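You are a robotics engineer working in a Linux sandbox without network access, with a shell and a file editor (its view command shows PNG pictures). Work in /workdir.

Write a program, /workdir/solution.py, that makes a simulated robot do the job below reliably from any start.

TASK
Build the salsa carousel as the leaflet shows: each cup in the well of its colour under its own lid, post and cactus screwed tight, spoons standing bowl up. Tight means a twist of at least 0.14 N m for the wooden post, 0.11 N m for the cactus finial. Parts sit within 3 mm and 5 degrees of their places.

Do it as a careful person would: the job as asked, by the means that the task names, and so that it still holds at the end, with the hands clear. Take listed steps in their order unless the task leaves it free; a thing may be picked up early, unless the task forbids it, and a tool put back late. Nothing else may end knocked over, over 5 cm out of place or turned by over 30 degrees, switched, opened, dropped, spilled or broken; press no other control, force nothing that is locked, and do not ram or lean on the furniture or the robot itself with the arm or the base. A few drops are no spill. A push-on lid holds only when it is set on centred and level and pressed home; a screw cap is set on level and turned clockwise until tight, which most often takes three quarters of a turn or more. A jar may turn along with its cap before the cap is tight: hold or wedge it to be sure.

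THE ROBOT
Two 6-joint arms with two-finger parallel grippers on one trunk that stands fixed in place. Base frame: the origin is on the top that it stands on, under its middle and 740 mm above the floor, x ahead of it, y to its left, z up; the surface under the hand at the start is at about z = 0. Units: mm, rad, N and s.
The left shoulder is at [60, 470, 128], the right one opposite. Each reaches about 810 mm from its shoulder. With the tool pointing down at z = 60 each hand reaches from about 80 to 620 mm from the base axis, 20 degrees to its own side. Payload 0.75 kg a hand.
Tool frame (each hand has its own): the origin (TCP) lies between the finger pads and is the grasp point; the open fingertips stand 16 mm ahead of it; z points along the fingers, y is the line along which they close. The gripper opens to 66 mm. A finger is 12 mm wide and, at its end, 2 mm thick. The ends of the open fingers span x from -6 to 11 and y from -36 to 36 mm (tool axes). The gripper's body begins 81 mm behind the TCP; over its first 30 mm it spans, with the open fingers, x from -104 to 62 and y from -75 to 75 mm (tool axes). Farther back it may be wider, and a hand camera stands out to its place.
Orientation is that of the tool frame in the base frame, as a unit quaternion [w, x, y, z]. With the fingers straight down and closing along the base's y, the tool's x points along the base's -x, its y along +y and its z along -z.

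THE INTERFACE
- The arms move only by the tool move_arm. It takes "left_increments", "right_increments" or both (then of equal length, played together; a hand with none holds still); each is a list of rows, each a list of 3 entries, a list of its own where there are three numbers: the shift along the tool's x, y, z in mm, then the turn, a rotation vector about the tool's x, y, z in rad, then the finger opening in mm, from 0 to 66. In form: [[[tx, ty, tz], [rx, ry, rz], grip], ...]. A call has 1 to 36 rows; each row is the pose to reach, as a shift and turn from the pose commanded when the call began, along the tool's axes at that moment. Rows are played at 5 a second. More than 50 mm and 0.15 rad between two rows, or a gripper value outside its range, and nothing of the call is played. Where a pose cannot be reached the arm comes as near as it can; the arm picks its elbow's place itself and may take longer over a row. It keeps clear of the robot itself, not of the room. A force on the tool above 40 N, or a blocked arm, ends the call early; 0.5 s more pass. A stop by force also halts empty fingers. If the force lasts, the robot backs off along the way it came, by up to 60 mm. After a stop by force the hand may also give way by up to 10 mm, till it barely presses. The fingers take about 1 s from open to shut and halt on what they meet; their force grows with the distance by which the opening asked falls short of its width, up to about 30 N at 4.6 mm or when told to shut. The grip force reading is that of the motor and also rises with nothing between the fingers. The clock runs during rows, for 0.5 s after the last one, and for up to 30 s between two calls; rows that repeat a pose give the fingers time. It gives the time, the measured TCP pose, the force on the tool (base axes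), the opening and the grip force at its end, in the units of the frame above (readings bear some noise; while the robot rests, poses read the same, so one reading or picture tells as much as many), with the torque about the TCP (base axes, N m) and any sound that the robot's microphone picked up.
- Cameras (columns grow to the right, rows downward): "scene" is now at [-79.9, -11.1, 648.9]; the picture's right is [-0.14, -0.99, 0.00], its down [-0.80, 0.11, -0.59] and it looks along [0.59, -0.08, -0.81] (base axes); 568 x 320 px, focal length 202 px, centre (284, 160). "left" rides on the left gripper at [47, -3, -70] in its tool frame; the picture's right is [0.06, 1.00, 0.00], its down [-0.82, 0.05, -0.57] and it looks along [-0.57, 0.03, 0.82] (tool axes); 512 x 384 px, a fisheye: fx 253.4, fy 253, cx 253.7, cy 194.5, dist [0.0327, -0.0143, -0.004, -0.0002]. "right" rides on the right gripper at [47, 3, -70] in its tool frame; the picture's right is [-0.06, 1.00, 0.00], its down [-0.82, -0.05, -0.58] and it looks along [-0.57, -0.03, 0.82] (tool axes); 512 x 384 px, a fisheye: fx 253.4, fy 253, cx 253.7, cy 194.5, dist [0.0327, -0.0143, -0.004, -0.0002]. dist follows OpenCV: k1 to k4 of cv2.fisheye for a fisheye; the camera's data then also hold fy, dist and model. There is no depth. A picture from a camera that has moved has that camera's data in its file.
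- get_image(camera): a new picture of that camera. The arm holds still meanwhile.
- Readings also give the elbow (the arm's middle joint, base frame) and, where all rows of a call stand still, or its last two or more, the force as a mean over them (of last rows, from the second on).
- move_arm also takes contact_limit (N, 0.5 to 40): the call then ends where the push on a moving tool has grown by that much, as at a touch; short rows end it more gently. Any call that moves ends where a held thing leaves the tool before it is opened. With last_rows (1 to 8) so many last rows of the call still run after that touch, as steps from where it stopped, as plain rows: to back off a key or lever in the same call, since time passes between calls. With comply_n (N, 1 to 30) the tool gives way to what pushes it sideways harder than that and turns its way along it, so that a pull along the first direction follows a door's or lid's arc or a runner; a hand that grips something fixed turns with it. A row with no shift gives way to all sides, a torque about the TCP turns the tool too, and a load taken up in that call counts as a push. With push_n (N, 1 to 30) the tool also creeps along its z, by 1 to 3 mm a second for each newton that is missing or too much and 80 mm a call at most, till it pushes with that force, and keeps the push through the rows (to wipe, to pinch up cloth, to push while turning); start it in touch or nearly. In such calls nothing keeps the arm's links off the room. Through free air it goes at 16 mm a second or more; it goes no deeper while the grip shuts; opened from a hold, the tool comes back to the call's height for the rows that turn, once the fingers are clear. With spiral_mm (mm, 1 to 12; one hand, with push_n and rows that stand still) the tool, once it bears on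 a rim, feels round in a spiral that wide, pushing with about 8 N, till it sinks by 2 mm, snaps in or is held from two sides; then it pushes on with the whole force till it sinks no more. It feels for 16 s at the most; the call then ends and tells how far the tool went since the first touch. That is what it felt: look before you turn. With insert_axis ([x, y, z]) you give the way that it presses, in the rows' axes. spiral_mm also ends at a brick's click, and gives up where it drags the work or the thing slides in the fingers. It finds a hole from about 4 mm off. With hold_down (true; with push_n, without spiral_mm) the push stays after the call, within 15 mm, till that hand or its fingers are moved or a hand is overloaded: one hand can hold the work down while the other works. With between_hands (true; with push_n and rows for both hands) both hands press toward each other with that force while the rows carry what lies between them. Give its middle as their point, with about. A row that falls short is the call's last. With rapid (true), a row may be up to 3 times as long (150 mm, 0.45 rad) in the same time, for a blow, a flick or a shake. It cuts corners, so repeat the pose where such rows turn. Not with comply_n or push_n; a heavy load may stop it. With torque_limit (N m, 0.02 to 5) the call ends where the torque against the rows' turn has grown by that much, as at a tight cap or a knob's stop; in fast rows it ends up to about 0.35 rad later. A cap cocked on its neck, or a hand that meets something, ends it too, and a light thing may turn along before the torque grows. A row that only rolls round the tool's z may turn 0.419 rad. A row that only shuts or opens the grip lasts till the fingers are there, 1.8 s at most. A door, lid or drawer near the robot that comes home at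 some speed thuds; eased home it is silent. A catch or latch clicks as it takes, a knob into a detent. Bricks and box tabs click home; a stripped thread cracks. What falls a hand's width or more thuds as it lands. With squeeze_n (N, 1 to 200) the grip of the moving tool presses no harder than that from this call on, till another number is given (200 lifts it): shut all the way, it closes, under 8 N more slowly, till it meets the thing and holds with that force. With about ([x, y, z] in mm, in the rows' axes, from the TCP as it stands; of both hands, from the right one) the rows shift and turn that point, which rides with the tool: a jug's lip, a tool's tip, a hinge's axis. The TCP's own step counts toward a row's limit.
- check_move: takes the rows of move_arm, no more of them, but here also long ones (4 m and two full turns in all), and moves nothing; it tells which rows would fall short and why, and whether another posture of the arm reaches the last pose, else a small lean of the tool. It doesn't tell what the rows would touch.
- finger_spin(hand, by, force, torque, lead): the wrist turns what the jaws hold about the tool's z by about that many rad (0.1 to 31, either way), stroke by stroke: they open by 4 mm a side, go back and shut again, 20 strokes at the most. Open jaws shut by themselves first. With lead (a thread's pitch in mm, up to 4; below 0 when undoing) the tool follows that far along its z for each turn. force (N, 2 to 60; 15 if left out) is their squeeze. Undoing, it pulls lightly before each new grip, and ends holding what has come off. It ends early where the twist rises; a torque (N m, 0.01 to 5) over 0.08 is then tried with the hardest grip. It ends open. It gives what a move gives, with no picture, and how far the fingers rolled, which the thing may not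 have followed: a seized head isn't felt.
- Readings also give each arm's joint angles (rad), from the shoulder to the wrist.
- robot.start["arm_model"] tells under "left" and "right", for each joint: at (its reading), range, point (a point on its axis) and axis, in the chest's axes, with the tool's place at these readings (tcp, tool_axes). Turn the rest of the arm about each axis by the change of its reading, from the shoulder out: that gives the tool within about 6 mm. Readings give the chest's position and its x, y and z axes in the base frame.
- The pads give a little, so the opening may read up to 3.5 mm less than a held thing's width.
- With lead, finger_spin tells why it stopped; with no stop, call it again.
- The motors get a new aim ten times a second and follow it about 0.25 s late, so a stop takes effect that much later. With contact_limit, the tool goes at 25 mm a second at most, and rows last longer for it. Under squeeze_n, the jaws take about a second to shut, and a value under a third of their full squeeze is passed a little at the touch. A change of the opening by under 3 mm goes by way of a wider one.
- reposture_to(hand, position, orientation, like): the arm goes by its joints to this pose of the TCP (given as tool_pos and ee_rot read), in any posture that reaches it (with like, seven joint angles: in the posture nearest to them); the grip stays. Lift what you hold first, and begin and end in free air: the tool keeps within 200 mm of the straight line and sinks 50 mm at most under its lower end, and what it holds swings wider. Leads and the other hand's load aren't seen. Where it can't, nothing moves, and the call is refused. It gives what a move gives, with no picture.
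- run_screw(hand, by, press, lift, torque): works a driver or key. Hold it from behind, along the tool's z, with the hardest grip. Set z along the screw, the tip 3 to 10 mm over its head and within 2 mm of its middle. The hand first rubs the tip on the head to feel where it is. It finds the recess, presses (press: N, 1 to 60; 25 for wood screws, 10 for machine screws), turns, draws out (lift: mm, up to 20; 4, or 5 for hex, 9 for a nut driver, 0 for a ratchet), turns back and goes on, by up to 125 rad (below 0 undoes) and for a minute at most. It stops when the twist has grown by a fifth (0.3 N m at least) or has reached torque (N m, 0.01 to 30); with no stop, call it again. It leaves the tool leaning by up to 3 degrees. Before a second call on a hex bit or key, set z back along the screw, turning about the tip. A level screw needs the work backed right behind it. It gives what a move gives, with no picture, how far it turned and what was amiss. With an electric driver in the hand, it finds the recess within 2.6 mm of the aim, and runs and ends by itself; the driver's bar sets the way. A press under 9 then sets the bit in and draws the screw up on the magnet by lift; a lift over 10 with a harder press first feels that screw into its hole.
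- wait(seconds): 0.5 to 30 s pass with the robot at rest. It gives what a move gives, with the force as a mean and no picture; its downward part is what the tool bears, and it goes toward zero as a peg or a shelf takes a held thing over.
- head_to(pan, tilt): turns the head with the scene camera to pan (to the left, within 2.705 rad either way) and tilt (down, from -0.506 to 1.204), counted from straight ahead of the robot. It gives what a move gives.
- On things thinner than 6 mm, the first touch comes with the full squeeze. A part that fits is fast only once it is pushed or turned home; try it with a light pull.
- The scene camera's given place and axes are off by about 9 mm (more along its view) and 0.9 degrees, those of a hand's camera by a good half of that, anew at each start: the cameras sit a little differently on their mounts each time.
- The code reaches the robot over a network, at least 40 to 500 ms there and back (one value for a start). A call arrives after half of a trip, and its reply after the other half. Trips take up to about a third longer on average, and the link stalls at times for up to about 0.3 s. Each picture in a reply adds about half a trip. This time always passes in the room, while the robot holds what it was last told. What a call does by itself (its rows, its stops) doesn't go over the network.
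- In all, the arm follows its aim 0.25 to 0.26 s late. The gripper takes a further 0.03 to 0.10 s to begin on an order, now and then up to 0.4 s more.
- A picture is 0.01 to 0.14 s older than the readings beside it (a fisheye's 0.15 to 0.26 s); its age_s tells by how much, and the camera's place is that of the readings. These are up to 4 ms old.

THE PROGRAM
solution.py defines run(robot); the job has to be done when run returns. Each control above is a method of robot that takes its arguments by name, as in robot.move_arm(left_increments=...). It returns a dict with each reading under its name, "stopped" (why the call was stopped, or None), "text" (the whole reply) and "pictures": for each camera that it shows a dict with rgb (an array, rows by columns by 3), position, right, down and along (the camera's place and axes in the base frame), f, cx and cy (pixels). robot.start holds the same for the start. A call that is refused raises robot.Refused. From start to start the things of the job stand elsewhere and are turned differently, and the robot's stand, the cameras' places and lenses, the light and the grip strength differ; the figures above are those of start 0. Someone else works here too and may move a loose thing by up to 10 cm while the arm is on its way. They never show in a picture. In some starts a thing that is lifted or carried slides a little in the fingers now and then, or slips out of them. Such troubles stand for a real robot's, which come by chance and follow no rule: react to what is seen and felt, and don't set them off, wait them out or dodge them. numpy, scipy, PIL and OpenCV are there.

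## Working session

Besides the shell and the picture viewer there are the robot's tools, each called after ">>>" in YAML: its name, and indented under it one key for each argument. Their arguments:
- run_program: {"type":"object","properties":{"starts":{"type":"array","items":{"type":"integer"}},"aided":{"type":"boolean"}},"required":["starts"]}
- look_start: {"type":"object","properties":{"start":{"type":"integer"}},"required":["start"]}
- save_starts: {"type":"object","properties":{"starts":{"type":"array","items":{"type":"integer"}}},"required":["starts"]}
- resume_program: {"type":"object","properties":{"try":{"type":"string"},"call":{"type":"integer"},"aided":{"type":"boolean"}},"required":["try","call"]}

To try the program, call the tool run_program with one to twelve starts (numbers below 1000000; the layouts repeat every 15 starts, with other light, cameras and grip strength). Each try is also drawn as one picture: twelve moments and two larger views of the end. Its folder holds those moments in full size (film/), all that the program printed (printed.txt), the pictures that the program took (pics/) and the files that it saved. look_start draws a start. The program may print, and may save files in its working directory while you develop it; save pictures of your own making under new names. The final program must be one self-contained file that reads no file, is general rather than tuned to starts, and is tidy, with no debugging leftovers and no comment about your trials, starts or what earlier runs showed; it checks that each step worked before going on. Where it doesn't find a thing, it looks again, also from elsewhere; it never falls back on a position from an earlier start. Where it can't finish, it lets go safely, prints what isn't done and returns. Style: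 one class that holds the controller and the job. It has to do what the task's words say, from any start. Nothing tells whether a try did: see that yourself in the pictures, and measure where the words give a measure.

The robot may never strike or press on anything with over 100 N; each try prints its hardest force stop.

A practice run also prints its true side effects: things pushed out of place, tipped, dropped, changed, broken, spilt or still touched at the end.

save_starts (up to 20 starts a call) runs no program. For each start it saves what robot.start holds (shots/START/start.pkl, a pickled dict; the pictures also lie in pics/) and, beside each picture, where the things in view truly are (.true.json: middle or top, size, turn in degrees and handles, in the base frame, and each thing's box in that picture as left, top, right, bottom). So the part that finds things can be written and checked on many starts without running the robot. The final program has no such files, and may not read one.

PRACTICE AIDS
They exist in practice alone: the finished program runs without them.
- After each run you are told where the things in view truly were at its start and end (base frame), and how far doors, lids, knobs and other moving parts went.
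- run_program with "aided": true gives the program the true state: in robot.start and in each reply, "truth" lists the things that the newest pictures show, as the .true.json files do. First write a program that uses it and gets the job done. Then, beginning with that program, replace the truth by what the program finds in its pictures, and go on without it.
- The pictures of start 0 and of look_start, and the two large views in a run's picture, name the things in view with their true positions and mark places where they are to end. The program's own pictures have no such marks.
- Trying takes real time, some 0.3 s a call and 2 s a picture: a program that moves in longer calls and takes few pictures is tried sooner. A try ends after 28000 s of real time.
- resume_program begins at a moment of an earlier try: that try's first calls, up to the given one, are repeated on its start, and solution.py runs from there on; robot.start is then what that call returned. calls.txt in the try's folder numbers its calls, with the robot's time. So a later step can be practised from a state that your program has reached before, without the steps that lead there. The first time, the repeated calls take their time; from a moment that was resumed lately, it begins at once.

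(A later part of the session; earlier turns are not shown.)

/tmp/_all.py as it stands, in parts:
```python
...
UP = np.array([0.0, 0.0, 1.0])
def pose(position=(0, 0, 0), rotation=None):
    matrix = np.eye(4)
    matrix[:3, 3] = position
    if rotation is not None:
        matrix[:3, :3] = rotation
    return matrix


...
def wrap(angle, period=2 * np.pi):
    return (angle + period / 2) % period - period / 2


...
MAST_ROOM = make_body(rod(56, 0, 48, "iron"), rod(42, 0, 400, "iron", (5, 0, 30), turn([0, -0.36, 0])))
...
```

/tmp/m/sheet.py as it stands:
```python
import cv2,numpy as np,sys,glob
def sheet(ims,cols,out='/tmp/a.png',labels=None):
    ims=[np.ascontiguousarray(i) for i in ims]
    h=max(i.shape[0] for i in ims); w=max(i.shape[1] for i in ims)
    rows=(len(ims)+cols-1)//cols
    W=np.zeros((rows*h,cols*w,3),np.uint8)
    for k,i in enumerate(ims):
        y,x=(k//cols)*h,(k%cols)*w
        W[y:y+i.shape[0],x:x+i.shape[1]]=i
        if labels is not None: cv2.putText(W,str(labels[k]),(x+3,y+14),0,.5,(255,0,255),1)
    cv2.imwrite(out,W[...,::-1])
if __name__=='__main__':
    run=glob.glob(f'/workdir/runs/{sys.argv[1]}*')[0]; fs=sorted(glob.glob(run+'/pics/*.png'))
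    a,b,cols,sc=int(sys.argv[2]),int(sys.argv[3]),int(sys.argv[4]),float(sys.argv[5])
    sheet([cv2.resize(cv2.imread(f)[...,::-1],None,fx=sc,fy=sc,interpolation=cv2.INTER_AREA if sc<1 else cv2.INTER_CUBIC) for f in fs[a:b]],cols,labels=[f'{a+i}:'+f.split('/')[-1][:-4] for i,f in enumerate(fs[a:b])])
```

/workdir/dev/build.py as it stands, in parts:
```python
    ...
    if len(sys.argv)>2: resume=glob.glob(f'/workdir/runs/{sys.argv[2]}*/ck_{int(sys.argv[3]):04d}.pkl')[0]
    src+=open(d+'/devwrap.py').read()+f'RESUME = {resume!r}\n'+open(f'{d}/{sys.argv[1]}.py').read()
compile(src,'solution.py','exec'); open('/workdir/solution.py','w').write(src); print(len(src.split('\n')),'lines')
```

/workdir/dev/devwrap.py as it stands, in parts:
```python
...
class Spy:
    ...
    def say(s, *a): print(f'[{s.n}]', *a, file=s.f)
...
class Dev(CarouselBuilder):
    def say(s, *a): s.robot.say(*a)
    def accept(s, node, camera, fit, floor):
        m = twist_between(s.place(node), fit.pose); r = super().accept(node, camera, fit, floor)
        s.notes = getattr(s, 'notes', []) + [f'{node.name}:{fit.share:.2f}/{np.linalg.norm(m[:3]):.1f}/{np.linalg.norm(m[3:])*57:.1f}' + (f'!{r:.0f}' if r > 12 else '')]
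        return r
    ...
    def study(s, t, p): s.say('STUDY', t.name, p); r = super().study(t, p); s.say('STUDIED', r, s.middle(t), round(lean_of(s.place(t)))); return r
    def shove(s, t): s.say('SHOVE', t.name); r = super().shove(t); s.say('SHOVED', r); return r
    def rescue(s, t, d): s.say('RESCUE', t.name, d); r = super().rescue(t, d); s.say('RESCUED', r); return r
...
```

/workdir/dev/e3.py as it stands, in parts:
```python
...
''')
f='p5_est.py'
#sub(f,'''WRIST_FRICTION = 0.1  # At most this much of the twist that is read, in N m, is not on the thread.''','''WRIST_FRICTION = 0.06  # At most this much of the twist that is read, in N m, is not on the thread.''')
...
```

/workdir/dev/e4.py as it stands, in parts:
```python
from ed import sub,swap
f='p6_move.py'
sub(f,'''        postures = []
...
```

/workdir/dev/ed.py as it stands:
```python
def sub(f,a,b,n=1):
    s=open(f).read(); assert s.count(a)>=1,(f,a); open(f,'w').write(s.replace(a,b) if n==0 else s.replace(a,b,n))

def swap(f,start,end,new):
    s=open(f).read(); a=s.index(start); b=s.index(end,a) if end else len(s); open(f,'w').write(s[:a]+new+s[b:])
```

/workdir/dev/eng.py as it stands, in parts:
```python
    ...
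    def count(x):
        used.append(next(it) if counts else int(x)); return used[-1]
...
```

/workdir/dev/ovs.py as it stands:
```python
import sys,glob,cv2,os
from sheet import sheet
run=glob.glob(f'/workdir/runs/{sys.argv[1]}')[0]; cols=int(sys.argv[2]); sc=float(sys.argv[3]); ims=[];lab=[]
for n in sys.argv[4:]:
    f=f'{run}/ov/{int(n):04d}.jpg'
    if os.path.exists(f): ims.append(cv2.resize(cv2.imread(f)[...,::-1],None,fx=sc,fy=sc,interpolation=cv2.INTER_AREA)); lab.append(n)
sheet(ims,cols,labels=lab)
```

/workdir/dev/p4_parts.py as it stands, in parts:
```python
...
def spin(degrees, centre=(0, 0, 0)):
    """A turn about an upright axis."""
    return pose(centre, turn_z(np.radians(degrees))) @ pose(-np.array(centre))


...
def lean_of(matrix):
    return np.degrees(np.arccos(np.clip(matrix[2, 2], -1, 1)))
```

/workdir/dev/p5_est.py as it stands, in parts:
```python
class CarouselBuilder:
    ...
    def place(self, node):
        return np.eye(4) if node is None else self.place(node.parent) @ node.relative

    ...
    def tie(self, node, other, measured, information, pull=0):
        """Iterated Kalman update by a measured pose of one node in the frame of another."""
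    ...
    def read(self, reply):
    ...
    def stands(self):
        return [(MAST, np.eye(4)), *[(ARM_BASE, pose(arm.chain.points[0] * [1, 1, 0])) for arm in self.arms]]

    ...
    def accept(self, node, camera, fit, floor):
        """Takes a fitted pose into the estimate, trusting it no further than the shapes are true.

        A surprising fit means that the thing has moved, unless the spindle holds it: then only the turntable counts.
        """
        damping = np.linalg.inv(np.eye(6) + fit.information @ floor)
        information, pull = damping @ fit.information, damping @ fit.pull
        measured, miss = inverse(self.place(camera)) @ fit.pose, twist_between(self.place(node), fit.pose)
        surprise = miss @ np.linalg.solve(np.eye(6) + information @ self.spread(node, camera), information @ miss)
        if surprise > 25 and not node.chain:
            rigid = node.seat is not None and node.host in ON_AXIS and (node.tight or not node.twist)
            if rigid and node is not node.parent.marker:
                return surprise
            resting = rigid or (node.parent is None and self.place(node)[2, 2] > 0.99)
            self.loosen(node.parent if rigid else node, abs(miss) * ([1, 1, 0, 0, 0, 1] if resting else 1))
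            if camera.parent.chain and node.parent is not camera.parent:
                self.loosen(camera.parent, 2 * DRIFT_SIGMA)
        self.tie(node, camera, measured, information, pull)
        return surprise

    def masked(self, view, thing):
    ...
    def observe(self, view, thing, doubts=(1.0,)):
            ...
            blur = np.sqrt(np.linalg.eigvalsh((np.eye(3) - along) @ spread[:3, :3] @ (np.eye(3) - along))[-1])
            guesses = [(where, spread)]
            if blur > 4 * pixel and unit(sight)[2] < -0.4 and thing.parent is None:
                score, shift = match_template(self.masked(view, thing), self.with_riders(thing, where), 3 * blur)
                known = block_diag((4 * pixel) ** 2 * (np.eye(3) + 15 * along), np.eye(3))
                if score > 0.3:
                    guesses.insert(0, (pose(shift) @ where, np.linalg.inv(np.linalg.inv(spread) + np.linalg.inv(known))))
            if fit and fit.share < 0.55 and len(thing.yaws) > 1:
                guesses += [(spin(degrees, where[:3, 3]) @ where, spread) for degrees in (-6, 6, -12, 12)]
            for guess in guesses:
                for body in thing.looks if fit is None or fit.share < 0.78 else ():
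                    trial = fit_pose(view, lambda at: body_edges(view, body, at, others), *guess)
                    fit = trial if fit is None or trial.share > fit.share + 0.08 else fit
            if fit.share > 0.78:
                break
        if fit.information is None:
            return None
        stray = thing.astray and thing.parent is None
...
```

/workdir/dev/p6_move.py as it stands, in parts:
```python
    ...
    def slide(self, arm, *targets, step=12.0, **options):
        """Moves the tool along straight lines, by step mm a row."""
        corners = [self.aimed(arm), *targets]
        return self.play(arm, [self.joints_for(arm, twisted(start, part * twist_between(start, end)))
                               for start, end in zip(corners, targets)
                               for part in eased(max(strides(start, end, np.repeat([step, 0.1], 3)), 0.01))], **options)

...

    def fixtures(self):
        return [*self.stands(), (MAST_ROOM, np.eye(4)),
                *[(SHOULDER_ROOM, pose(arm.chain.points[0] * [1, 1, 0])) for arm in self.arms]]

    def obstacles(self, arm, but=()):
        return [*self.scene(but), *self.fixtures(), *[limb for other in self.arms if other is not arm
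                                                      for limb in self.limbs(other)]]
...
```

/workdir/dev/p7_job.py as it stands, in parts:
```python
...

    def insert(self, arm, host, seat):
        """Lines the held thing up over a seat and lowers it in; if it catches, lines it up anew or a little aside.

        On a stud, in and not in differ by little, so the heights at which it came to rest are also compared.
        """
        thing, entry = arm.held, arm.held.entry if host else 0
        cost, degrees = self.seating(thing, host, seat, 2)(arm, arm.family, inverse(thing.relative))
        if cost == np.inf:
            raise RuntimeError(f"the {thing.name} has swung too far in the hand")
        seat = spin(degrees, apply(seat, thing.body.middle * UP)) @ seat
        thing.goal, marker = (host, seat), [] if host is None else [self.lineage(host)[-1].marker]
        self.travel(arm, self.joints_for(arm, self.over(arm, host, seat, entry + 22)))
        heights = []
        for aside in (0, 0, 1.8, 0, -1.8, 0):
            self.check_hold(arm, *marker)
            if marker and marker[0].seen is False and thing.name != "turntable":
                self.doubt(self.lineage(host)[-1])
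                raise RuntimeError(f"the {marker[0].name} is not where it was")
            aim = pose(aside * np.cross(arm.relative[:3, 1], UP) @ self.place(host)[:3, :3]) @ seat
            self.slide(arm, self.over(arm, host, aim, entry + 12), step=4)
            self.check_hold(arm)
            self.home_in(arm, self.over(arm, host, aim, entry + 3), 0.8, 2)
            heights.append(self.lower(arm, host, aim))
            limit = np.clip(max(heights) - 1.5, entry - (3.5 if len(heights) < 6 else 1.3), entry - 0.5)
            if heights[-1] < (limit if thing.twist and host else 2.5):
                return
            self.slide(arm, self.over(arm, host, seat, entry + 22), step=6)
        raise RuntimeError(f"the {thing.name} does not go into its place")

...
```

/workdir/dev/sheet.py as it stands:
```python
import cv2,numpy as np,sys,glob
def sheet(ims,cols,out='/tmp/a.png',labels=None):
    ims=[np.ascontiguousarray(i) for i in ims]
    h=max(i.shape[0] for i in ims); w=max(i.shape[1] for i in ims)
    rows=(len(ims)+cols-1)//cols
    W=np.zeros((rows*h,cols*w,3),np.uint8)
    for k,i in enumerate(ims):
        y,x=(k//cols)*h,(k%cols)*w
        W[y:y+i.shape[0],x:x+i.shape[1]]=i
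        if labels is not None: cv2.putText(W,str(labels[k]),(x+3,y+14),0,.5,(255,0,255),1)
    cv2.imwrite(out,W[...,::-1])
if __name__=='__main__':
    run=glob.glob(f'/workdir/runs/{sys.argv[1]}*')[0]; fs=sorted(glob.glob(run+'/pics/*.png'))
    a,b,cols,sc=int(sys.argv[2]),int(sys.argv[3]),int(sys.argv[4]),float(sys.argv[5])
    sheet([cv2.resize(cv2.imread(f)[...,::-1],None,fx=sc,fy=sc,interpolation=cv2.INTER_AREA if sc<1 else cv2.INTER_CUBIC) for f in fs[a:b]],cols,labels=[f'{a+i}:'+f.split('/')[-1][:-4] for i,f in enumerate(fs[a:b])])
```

```bash
cd /workdir/runs/022_start88; awk -F'[][]' '$2>=437 && $2<=520' dev.txt | cut -c1-235 | head -130
```

```text
[437] CHECKPOINT left 5 t None cpu 1 wall 776
[437] PLAN cactus ('left', 6.7, 60) cpu 1.6
[437] MAKE ROOM cactus ()
[438] TEXT move_arm None ["left hand out of reach, approached as far as the arm can: row 28 (row 28: the arm would meet the robot's body; short by 14.0 mm and 0.087 rad)"]
[438] SETBACK RuntimeError('the left arm was stopped: it fell short') play < play < travel < reach_for < pick < fit
[438] PLAN cactus ('left', 7.9, 75) cpu 2.1
[438] MAKE ROOM cactus ()
[440]   play l 36 at [414.2 550.3  71.8] miss [-5.3  2.8 -4.3  0.3  0.6  0.3] w 41.7 F [ 1.3 -0.9  4.3] Tz 0.14  j5 -52.1 -52.3
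[441] look left ['cactus'] True peg block:0.98/0.7/0.2 cactus:0.85/1.2/0.2 FAIL:  yaws [110.0, -153.0, None, None]
[442]   play l 5 at [413.3 557.3  43.6] miss [0.7 0.5 1.7 0.  0.1 0.1] w 41.7 F [ 1.2 -1.3  4.3] Tz 0.13  j5 -51.7 -51.8
[443] look left ['cactus'] True peg block:0.99/0.2/0.2 cactus:0.69/0.7/0.1 FAIL:  yaws [110.0, -153.0, None, None]
[444]   play l 11 at [408.5 562.6  19. ] miss [ 0.2 -0.8  0.  -0.   0.3  0.1] w 41.7 F [ 2.  -0.9  3.9] Tz 0.15  j5 -50.8 -51.0
[445] look left ['cactus'] True peg block:0.96/0.1/0.2 cactus:0.68/0.9/0.3 FAIL:  yaws [110.0, -153.0, None, None]
[446]   play l 0 at [408.2 563.8  18.7] miss [-0.6  1.5 -0.4 -0.1  0.   0. ] w 20.5 F [-1.4 -0.9  4.2] Tz 0.06  j5 -50.9 -51.0
[447]   play l 8 at [410.6 564.1  48.4] miss [ 2.5  0.3 -0.2 -0.1 -0.4 -0.4] w 20.5 F [ 2.2  1.  -6.6] Tz -0.1  j5 -53.0 -53.0
[448] look left ['cactus'] True peg block:0.98/0.6/0.2 cactus:0.87/0.4/0.3 FAIL:  yaws [110.0, -153.0, None, None]
[449]   play l 29 at [144.5 145.2 182.3] miss [-2.1  0.4 -2.4  0.5  0.   0.1] w 20.5 F [1.6 0.2 2.5] Tz -0.14  j5 -130.7 -130.9
[450] look left ['cactus', 'turntable'] False post:0.72/2.4/0.7 cactus:0.86/0.3/0.4 FAIL:red lid  turntable err [0.9 4.4 0.3] tilt 0/0.1 yaws [110.0, -153.0, None, None]
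[451]   play l 5 at [146.  145.8 173.7] miss [-1.4  1.1 -0.5  0.4  0.2 -0.4] w 20.5 F [-1.5  2.1  1.4] Tz -0.09  j5 -131.9 -132.3
[452] look left ['cactus'] True post:0.65/1.0/1.6 cactus:0.88/0.1/0.2 FAIL:red lid  yaws [110.0, -153.0, None, None]
[453]   play l 5 at [149.4 143.3 167.2] miss [ 1.7 -1.3  1.6 -0.6 -0.3  0.2] w 20.5 F [-4.5  4.7  1. ] Tz -0.04  j5 -134.1 -134.3
[454]   play l 10 at [147.2 144.8 165. ] miss [-0.4  0.3 -0.5  0.2 -0.   0.4] w 20.5 F [1.3 0.  2.9] Tz -0.14  j5 -133.7 -134.2
[455]   play l 6 at [146.2 143.9 161.1] miss [-1.5 -0.6  6.1 -0.4  0.5 -0.1] w 20.4 F [ 0.3  1.4 12.8] Tz 0.08 contact j5 -135.0 -135.9
[455] LOWERED cactus [-1.6 -0.7  7.6] 0.6
[456]   play l 8 at [148.2 145.7 165.3] miss [  0.5   1.2 -19.2   2.1  -0.4  -0.9] w 19.2 F [  1.4  -3.8 -30.4] Tz 0.28  j5 -131.8 -131.2
[457] look left ['cactus', 'turntable'] False cactus:0.78/1.1/7.3!15 FAIL:red lid,post  turntable err [ 0.1  0.4 -2.7] tilt 1/0.1 yaws [109.0, -154.0, None, None]
[458]   play l 5 at [147.6 147.2 174.5] miss [ 0.1  2.7 -1.   0.6 -0.5 -0.6] w 19.2 F [  9.7  -9.2 -26.8] Tz -0.36  j5 -131.7 -131.6
[459] look left ['cactus'] True cactus:0.71/0.4/1.1 FAIL:red lid,post  yaws [111.0, -152.0, None, None]
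[460]   play l 4 at [147.4 145.4 171.1] miss [-0.   0.8  4.2 -0.1 -0.   0.2] w 19.2 F [  1.9  -0.7 -16. ] Tz -0.38  j5 -132.8 -133.1
[461]   play l 9 at [147.8 144.  167.8] miss [ 0.3 -0.6  0.9 -0.3 -0.1  0.3] w 19.2 F [  0.1   0.5 -15.2] Tz -0.15  j5 -133.4 -133.6
[462]   play l 6 at [147.1 142.5 163. ] miss [-0.3 -2.   5.2 -0.4  0.3  0.6] w 19.2 F [ 2.1 -1.7 -7.5] Tz -0.31 contact j5 -134.1 -134.8
[462] LOWERED cactus [-0.4 -2.2  8.2] 0.5
[463]   play l 7 at [147.7 144.  180.1] miss [ 0.2 -0.5 -5.8  0.7  0.7 -0.2] w 19.2 F [  2.9  -2.7 -29.3] Tz 0.11  j5 -130.5 -130.3
[464] look left ['cactus', 'turntable'] False cactus:0.76/0.4/5.8 FAIL:red lid,post  turntable err [  0.1   4.4 -16.7] tilt 0/0.1 yaws [111.0, -152.0, None, None]
[465]   play l 3 at [145.1 144.6 176.1] miss [-0.7  0.3 -0.   0.2 -0.1 -0.4] w 19.2 F [ 10.1 -11.2 -26.4] Tz -0.41  j5 -131.7 -131.9
[466] look left ['cactus'] True cactus:0.66/0.3/0.4 FAIL:red lid,post  yaws [112.0, -151.0, None, None]
[467]   play l 5 at [146.5 144.5 171.3] miss [ 0.7  0.2  3.8 -0.7 -0.4  0.4] w 19.2 F [  1.9  -1.3 -16.8] Tz -0.13  j5 -133.2 -133.3
[468]   play l 9 at [145.6 143.8 170. ] miss [-0.2 -0.6  2.5 -0.1 -0.1  0.2] w 19.2 F [  0.7   0.7 -15. ] Tz -0.17  j5 -132.8 -133.2
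[469]   play l 11 at [146.3 143.7 167.1] miss [ 0.5 -0.6 -0.3 -0.2 -0.1 -0. ] w 19.2 F [  0.8  -1.2 -15.9] Tz -0.05  j5 -133.4 -133.6
[470]   play l 12 at [145.  145.2 167.4] miss [-0.8  0.8 -0.   0.1  0.2 -0. ] w 19.2 F [ -1.   -0.5 -13.9] Tz -0.13  j5 -133.1 -133.3
[471]   play l 6 at [144.8 143.1 163.4] miss [-1.  -1.3  6.  -0.   0.6  0.2] w 19.2 F [-1.8  2.4 -4.6] Tz -0.03 contact j5 -133.7 -134.9
[471] LOWERED cactus [-1.2 -1.3  8.1] 0.6
[472]   play l 8 at [146.6 144.3 180.2] miss [-0.9 -0.6 -6.2  0.7  0.6 -0.1] w 19.2 F [  2.8  -4.1 -30. ] Tz 0.17  j5 -130.4 -130.2
[473] look left ['cactus', 'turntable'] False cactus:0.71/0.6/5.0 FAIL:red lid,post  turntable err [  1.1   5.4 -16.7] tilt 0/0.1 yaws [112.0, -151.0, None, None]
[474]   play l 2 at [147.7 145.5 177.1] miss [ 0.2  0.4  0.1 -0.  -0.1 -0.3] w 19.2 F [ 10.6 -10.7 -25.9] Tz -0.27  j5 -131.5 -131.4
[475] look left ['cactus'] True cactus:0.64/0.4/0.8 FAIL:red lid,post  yaws [113.0, -150.0, None, None]
[476]   play l 5 at [147.9 144.8 172.3] miss [ 0.5 -0.3  3.9 -0.5 -0.1  0.3] w 19.2 F [  2.1  -0.8 -17.9] Tz -0.11  j5 -132.5 -132.6
[477]   play l 9 at [147.8 145.5 170.3] miss [ 0.4  0.4  1.8 -0.2 -0.3  0.2] w 19.2 F [  0.4   0.5 -15.5] Tz -0.08  j5 -132.5 -132.7
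[478]   play l 6 at [149.  143.5 168.1] miss [ 1.6 -1.7  7.9 -0.2  0.3  0.9] w 19.2 F [ 1.5  2.4 -3.1] Tz 0.09 contact j5 -132.7 -134.2
[478] LOWERED cactus [ 1.6 -1.8 11.8] 0.4
[479]   play l 7 at [147.7 144.3 182.4] miss [ 0.3 -0.8 -5.   0.6  0.4 -0.1] w 19.2 F [  3.5  -3.2 -29.9] Tz 0.23  j5 -129.8 -129.7
[480] look left ['cactus', 'turntable'] False cactus:0.67/4.2/0.3!23 FAIL:red lid,post  turntable err [ -0.9   4.4 -13.7] tilt 0/0.1 yaws [113.0, -150.0, None, None]
[481]   play l 2 at [149.7 145.9 182.1] miss [ 0.3 -0.1  0.8  0.   0.2 -0.1] w 19.2 F [ 10.1 -10.9 -25.4] Tz 0.08  j5 -130.4 -130.6
[482] look left ['cactus'] True cactus:0.74/0.5/0.8 FAIL:red lid,post  yaws [113.0, -150.0, None, None]
[483]   play l 5 at [148.9 146.7 175.6] miss [-0.3  0.7  3.  -0.3 -0.4  0. ] w 19.2 F [  2.1  -2.1 -15.9] Tz -0.12  j5 -131.8 -132.1
[484]   play l 9 at [148.9 145.9 174.4] miss [-0.3 -0.1  1.8 -0.2 -0.3 -0.1] w 19.2 F [  0.3   0.  -15.5] Tz -0.16  j5 -131.8 -132.2
[485]   play l 6 at [150.8 145.4 168.5] miss [ 1.6 -0.6  4.   0.   0.4  0.9] w 19.2 F [ 0.   1.8 -7.6] Tz -0.37 contact j5 -132.4 -133.6
[486]   play l 4 at [151.4 144.9 168.1] miss [ 2.2 -1.1  9.5 -0.1  0.7  1.1] w 19.2 F [3.  0.6 0.6] Tz -0.15 contact j5 -132.6 -134.5
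[486] LOWERED cactus [ 2.  -1.3  7.6] 0.8
[487]   play l 2 at [151.6 145.1 168.2] miss [ 0.2  0.2  0.1 -0.2  0.4  0.4] w 19.2 F [  4.   -2.3 -10.9] Tz -0.32  j5 -132.8 -133.0
[488]   play l 0 at [151.5 145.1 168.2] miss [-0.1  0.  -0.   0.   0.  -0. ] w 32.6 F [ 1.8 -1.3 -0.7] Tz -0.11  j5 -132.8 -133.0
[489]   play l 9 at [204.4 163.  200.1] miss [-0.2 -4.1 14.3 -2.8  0.3  0.3] w 32.6 F [-7.5  4.  -0.8] Tz 0.29  j5 -131.7 -131.4
[490] look left ['cactus'] True cactus:0.64/2.6/7.2 FAIL:red lid,post  yaws [111.0, -152.0, None, None]
[490] SITS cactus False [4.8 0.3 6.1] 3.1
[490] SETBACK RuntimeError('the cactus does not sit in its place') confirm < fit < advance < logged
[490] SITS cactus False [4.8 0.3 6.1] 3.1
[490] SITS cactus False [4.8 0.3 6.1] 3.1
[490] SITS cactus False [4.8 0.3 6.1] 3.1
[490] PLAN cactus ('left', 2.6, 12) cpu 1.1
[491]   play l 28 at [143.6 160.5 262. ] miss [-3.8  2.3  1.2  0.3  0.1  0.3] w 35.3 F [ 3.2 -8.   4.9] Tz 0.01  j5 -7.5 -8.4
[492] look left ['cactus'] False green lid:0.53/0.4/0.1 FAIL:yellow lid,blue lid,red lid,red cup,cactus,post,collar  yaws [111.0, -152.0, None, None]
[492] SETBACK RuntimeError('the cactus does not show where it was') reach_for < pick < fit < advance < logged
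[493]   play l 5 at [158.1 142.3 327.3] miss [ 2.5 -1.8 -0.3 -0.4  0.2 -0.3] w 66.3 F [-2.1  9.1 -8.2] Tz -0.04  j5 -14.9 -15.2
[494] look left ['cactus'] False  FAIL:cactus  yaws [111.0, -152.0, None, None]
[494] LOSE cactus
[494] search left cactus True [149.5 129.4  70. ] 1.0
[495]   play l 18 at [191.9 120.5 235.4] miss [-0.3  1.1 -2.2  0.4 -0.2 -0.1] w 66.3 F [ 0.8 -3.3  3.6] Tz -0.09  j5 64.1 64.1
[496] look left ['cactus'] False turntable:0.74/1.1/0.1 blue cup:1.00/0.3/0.3 blue lid:1.00/0.5/0.0 red lid:0.57/0.5/0.1 collar:0.68/0.5/0.1 FAIL:yellow lid,yellow cup,green lid,green cup,cactus,post  yaws [111.0, -152.0, None, None]
[498]   play l 35 at [ 88.  120.  240.6] miss [-1.5  0.7  2.8  0.1  0.4  0.4] w 66.3 F [-1.8 -9.4  3.8] Tz 0.08  j5 -82.1 -82.3
[499] look left ['cactus'] False yellow cup:1.00/1.3/0.7 red lid:0.91/1.7/0.2 blue lid:1.00/0.6/0.0 green lid:0.54/1.3/0.1 collar:0.88/0.5/0.1 FAIL:yellow lid,red cup,cactus,post  yaws [111.0, -152.0, None, None]
[499] LOSE cactus
[499] search left cactus True [189.7 159.9  35. ] 1.0
[499] LOSE cactus
[500]   play l 24 at [173.1 155.8 212. ] miss [-16.4  -3.9   2.1  -0.8   0.5  -2.7] w 66.3 F [ -4.5 -10.    5.1] Tz -0.1  j5 9.2 9.3
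[501] search left cactus True [148.4 111.6  70. ] 1.0
[502]   play l 7 at [168.  114.7 247.8] miss [19.6  3.2 -2.8  0.4 -1.   3.2] w 66.3 F [-3.1  9.5 -5.8] Tz -0.05  j5 -11.3 -12.0
[503] look left ['cactus'] True turntable:0.68/0.7/0.5 blue cup:1.00/0.8/0.5 red cup:0.56/0.3/0.3 blue lid:1.00/0.7/0.0 cactus:0.65/31.8/17.5 FAIL:yellow lid,red lid,post,collar  yaws [112.0, -151.0, None, None]
[504]   play l 8 at [180.7 103.9 243. ] miss [-0.4 -1.8 -0.9 -0.1  0.3 -0.5] w 66.3 F [-4.6 12.5 -6. ] Tz 0.02  j5 12.4 12.3
[505] look left ['cactus'] False yellow cup:0.83/1.1/0.8 blue lid:1.00/0.6/0.0 red lid:0.64/0.4/0.1 collar:0.65/0.8/0.1 FAIL:yellow lid,green lid,cactus,post  yaws [112.0, -151.0, None, None]
[506]   play l 8 at [155.3 100.  243.4] miss [-0.   1.1 -0.4 -0.   0.1  0.3] w 66.3 F [  2.6 -14.4   5.8] Tz 0.03  j5 -11.7 -12.2
[507] look left ['cactus'] False yellow cup:0.52/0.7/0.5 blue lid:1.00/0.4/0.1 red lid:0.62/0.4/0.1 collar:0.72/0.5/0.1 FAIL:yellow lid,green lid,cactus,post  yaws [112.0, -151.0, None, None]
[507] LOSE cactus
[507] search left cactus True [148.8 163.   35. ] 1.0
[507] LOSE cactus
[507] STUDY cactus [148.4 111.6 100.6]
[508]   play l 5 at [150.1  60.  189.8] miss [ 1.7 -0.2 -1.2  0.4  0.1  0.1] w 66.3 F [-1.7 12.6 -1.7] Tz -0.02  j5 -9.9 -10.1
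[509] look left [] True turntable:0.74/0.8/0.3 blue cup:1.00/0.8/0.8 blue lid:1.00/0.6/0.2 green cup:0.62/0.1/0.2 collar:0.82/0.2/0.1 FAIL:yellow lid,red lid,red cup,post  yaws [112.0, -151.0, None, None]
[510]   play l 21 at [244.5 112.6 167. ] miss [-0.5  1.   2.  -0.2 -0.7  0.1] w 66.3 F [ 6.9 -8.1  0. ] Tz -0.04  j5 -128.8 -129.2
[511] look left [] True turntable:0.78/1.6/0.2 blue cup:0.70/0.2/0.3 blue lid:1.00/0.7/0.1 green cup:0.68/0.5/0.5 red cup:0.88/0.5/0.2 red lid:0.71/1.0/0.3 collar:0.68/0.5/0.2 FAIL:yellow lid,yellow cup,green lid,post  yaws [112.0, -15
[512]   play l 13 at [195.6 194.6 169.5] miss [-0.9 -0.5  4.6 -0.5 -0.8 -0.6] w 66.3 F [ 6.  -5.4  2.1] Tz -0.24  j5 -96.6 -96.7
[513] look left [] True turntable:0.74/1.1/0.3 post:0.54/0.4/0.6 blue cup:0.68/0.5/0.2 blue lid:1.00/0.2/0.3 red cup:0.76/0.3/0.1 FAIL:yellow lid,yellow cup,green lid,red lid,collar  yaws [112.0, -151.0, None, None]
[514]   play l 12 at [120.2 192.5 210.5] miss [-1.2 -0.6 -0.9  0.2  0.4  0.3] w 66.3 F [ 0.1  4.5 -3.9] Tz -0.03  j5 -9.6 -10.0
[515] look left ['cactus'] False turntable:0.69/1.2/0.2 green cup:0.77/0.6/0.5 green lid:0.67/1.5/0.1 red cup:0.95/0.5/0.4 blue cup:0.83/0.5/0.5 collar:0.72/0.4/0.2 FAIL:yellow lid,yellow cup,red lid,cactus,post  yaws [112.0, -151.0, N
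[516]   play l 18 at [160.6 190.7 204.4] miss [-12.3  -2.4   2.2  -1.1   0.9  -4.3] w 65.8 F [-11.2   8.3  -1. ] Tz -0.34  j5 55.6 57.9
[517] look left ['cactus'] False turntable:0.74/0.9/0.4 green lid:0.79/1.0/0.1 red cup:0.71/0.6/0.4 blue cup:0.67/0.6/0.5 blue lid:1.00/0.7/0.1 collar:0.71/0.5/0.2 FAIL:yellow lid,yellow cup,green cup,red lid,cactus,post  yaws [111.0, 
[517] LOSE cactus
[517] search left cactus True [93.7 49.1 11. ] 0.0
[517] LOSE cactus
[517] STUDIED False [123.3  41.2  11. ] 90
[517] STUDY cactus [189.7 159.9  65.6]
[518]   play l 7 at [248.2 140.2 187.7] miss [14.   5.8 -3.2  0.7 -1.4  4.4] w 66.1 F [-5.5  8.4 -3.9] Tz 0.05  j5 32.8 32.3
[519] look left [] True turntable:0.75/1.7/0.2 post:0.55/1.0/0.7 blue lid:1.00/2.0/0.2!16 blue cup:1.00/0.7/0.6 collar:0.64/0.7/0.2 FAIL:yellow lid,yellow cup,green lid,green cup  yaws [111.0, -152.0, None, None]
[520]   play l 23 at [239.5 244.4 169.1] miss [ 0.9  0.3  4.2 -0.1 -0.6 -0.1] w 66.1 F [ 7.4 -3.9  1.5] Tz -0.19  j5 -106.7 -107.4
```

View /workdir/runs/022_start88/film.png

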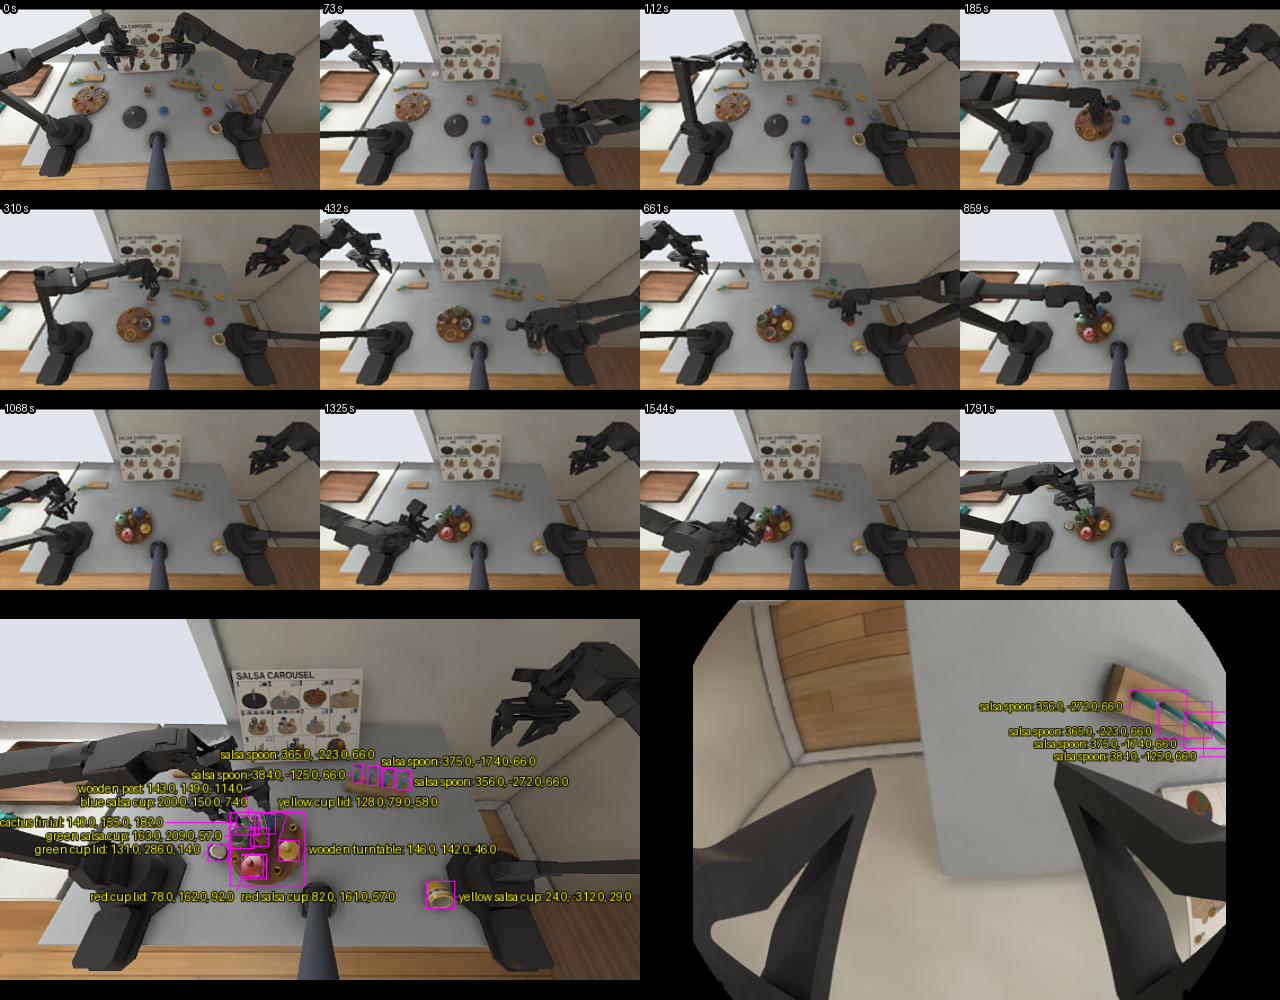

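```bash
cd /workdir/dev; python3 ovs.py 022_start88 3 0.8 445 450 452 490 492 494; grep -n "TEXT\|SETBACK" ../runs/022_start88/dev.txt | cut -c1-260 | tail -8
```

```text
253:[599] TEXT move_arm None ['stops so far: 2, the hardest at 54 N']
255:[600] TEXT move_arm None ['stops so far: 2, the hardest at 54 N']
258:[602] TEXT move_arm None ['stops so far: 2, the hardest at 54 N']
260:[603] TEXT move_arm None ['stops so far: 2, the hardest at 54 N']
263:[605] TEXT move_arm None ['stops so far: 2, the hardest at 54 N']
271:[607] TEXT move_arm None ['stops so far: 2, the hardest at 54 N']
274:[609] TEXT move_arm stopped in row 11 (left hand): the force on the tool passed its limit at 40 N (the readings are from after the stop); the commanded pose is now the measured one ['stops so far: 3, the hardest at 54 N', 'stopped in row 11 (left hand): th
275:[609] SETBACK RuntimeError('the left arm was stopped: stopped in row 11 (left hand): the force on the tool passed its limit at 40 N (the readings are from after the stop); the commanded pose is now the measured one') play < play < travel < hover < study < 
```

View /tmp/a.png

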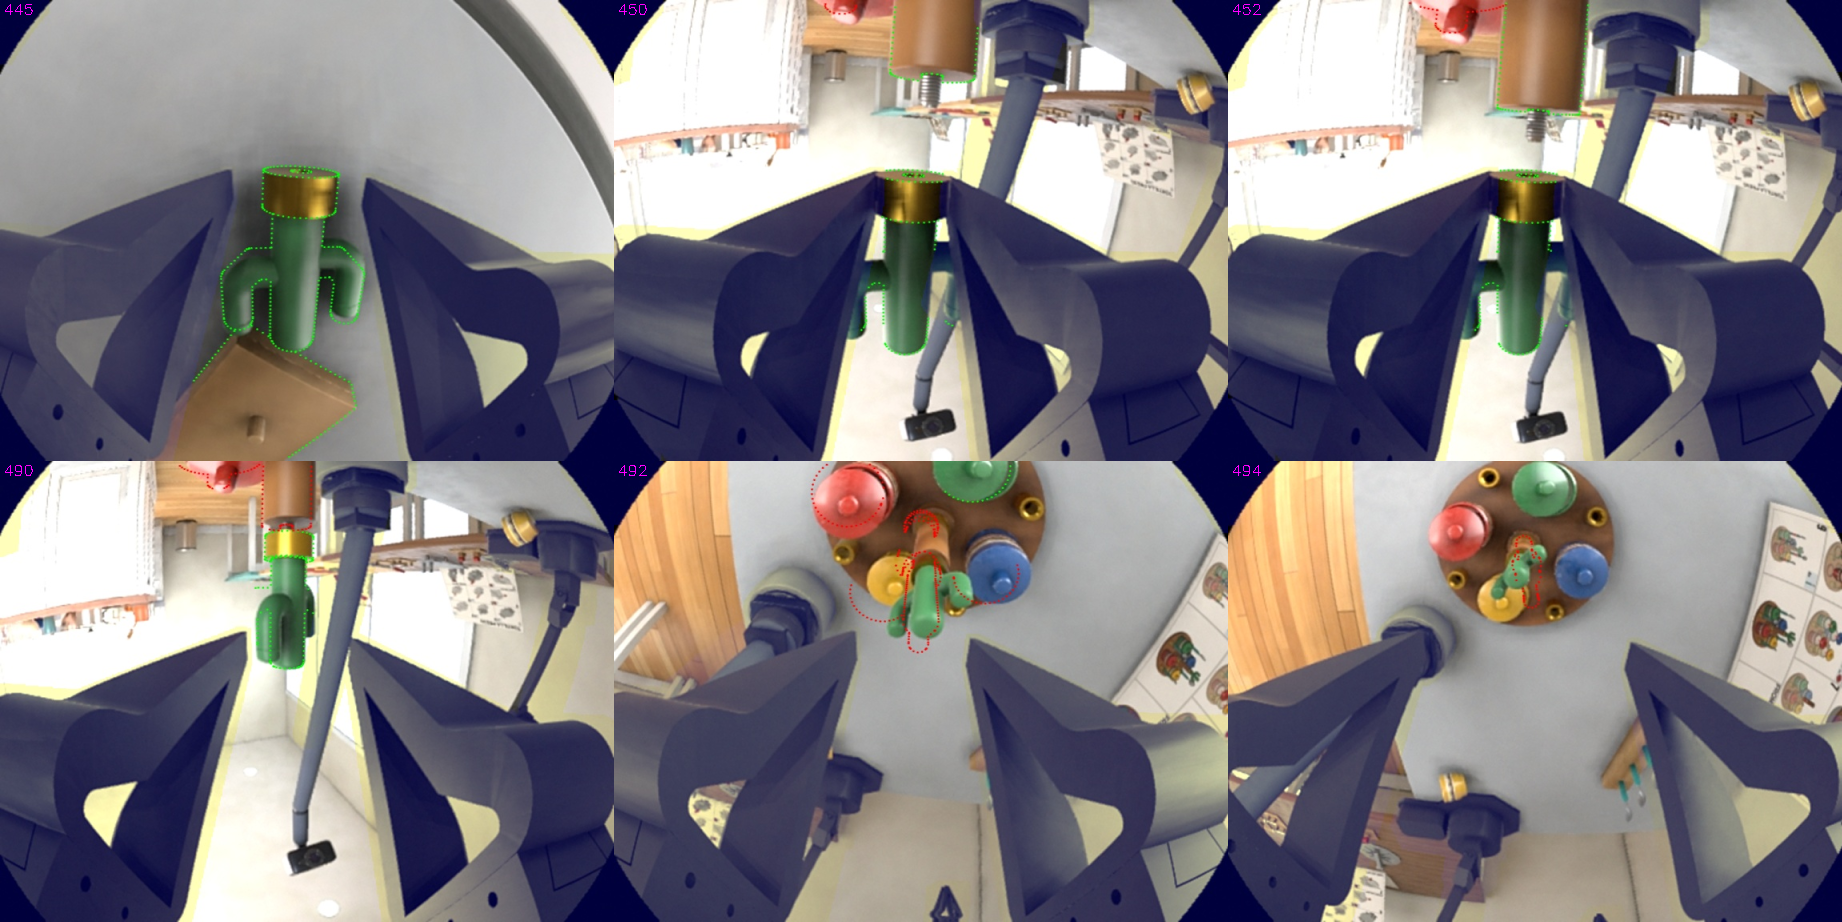

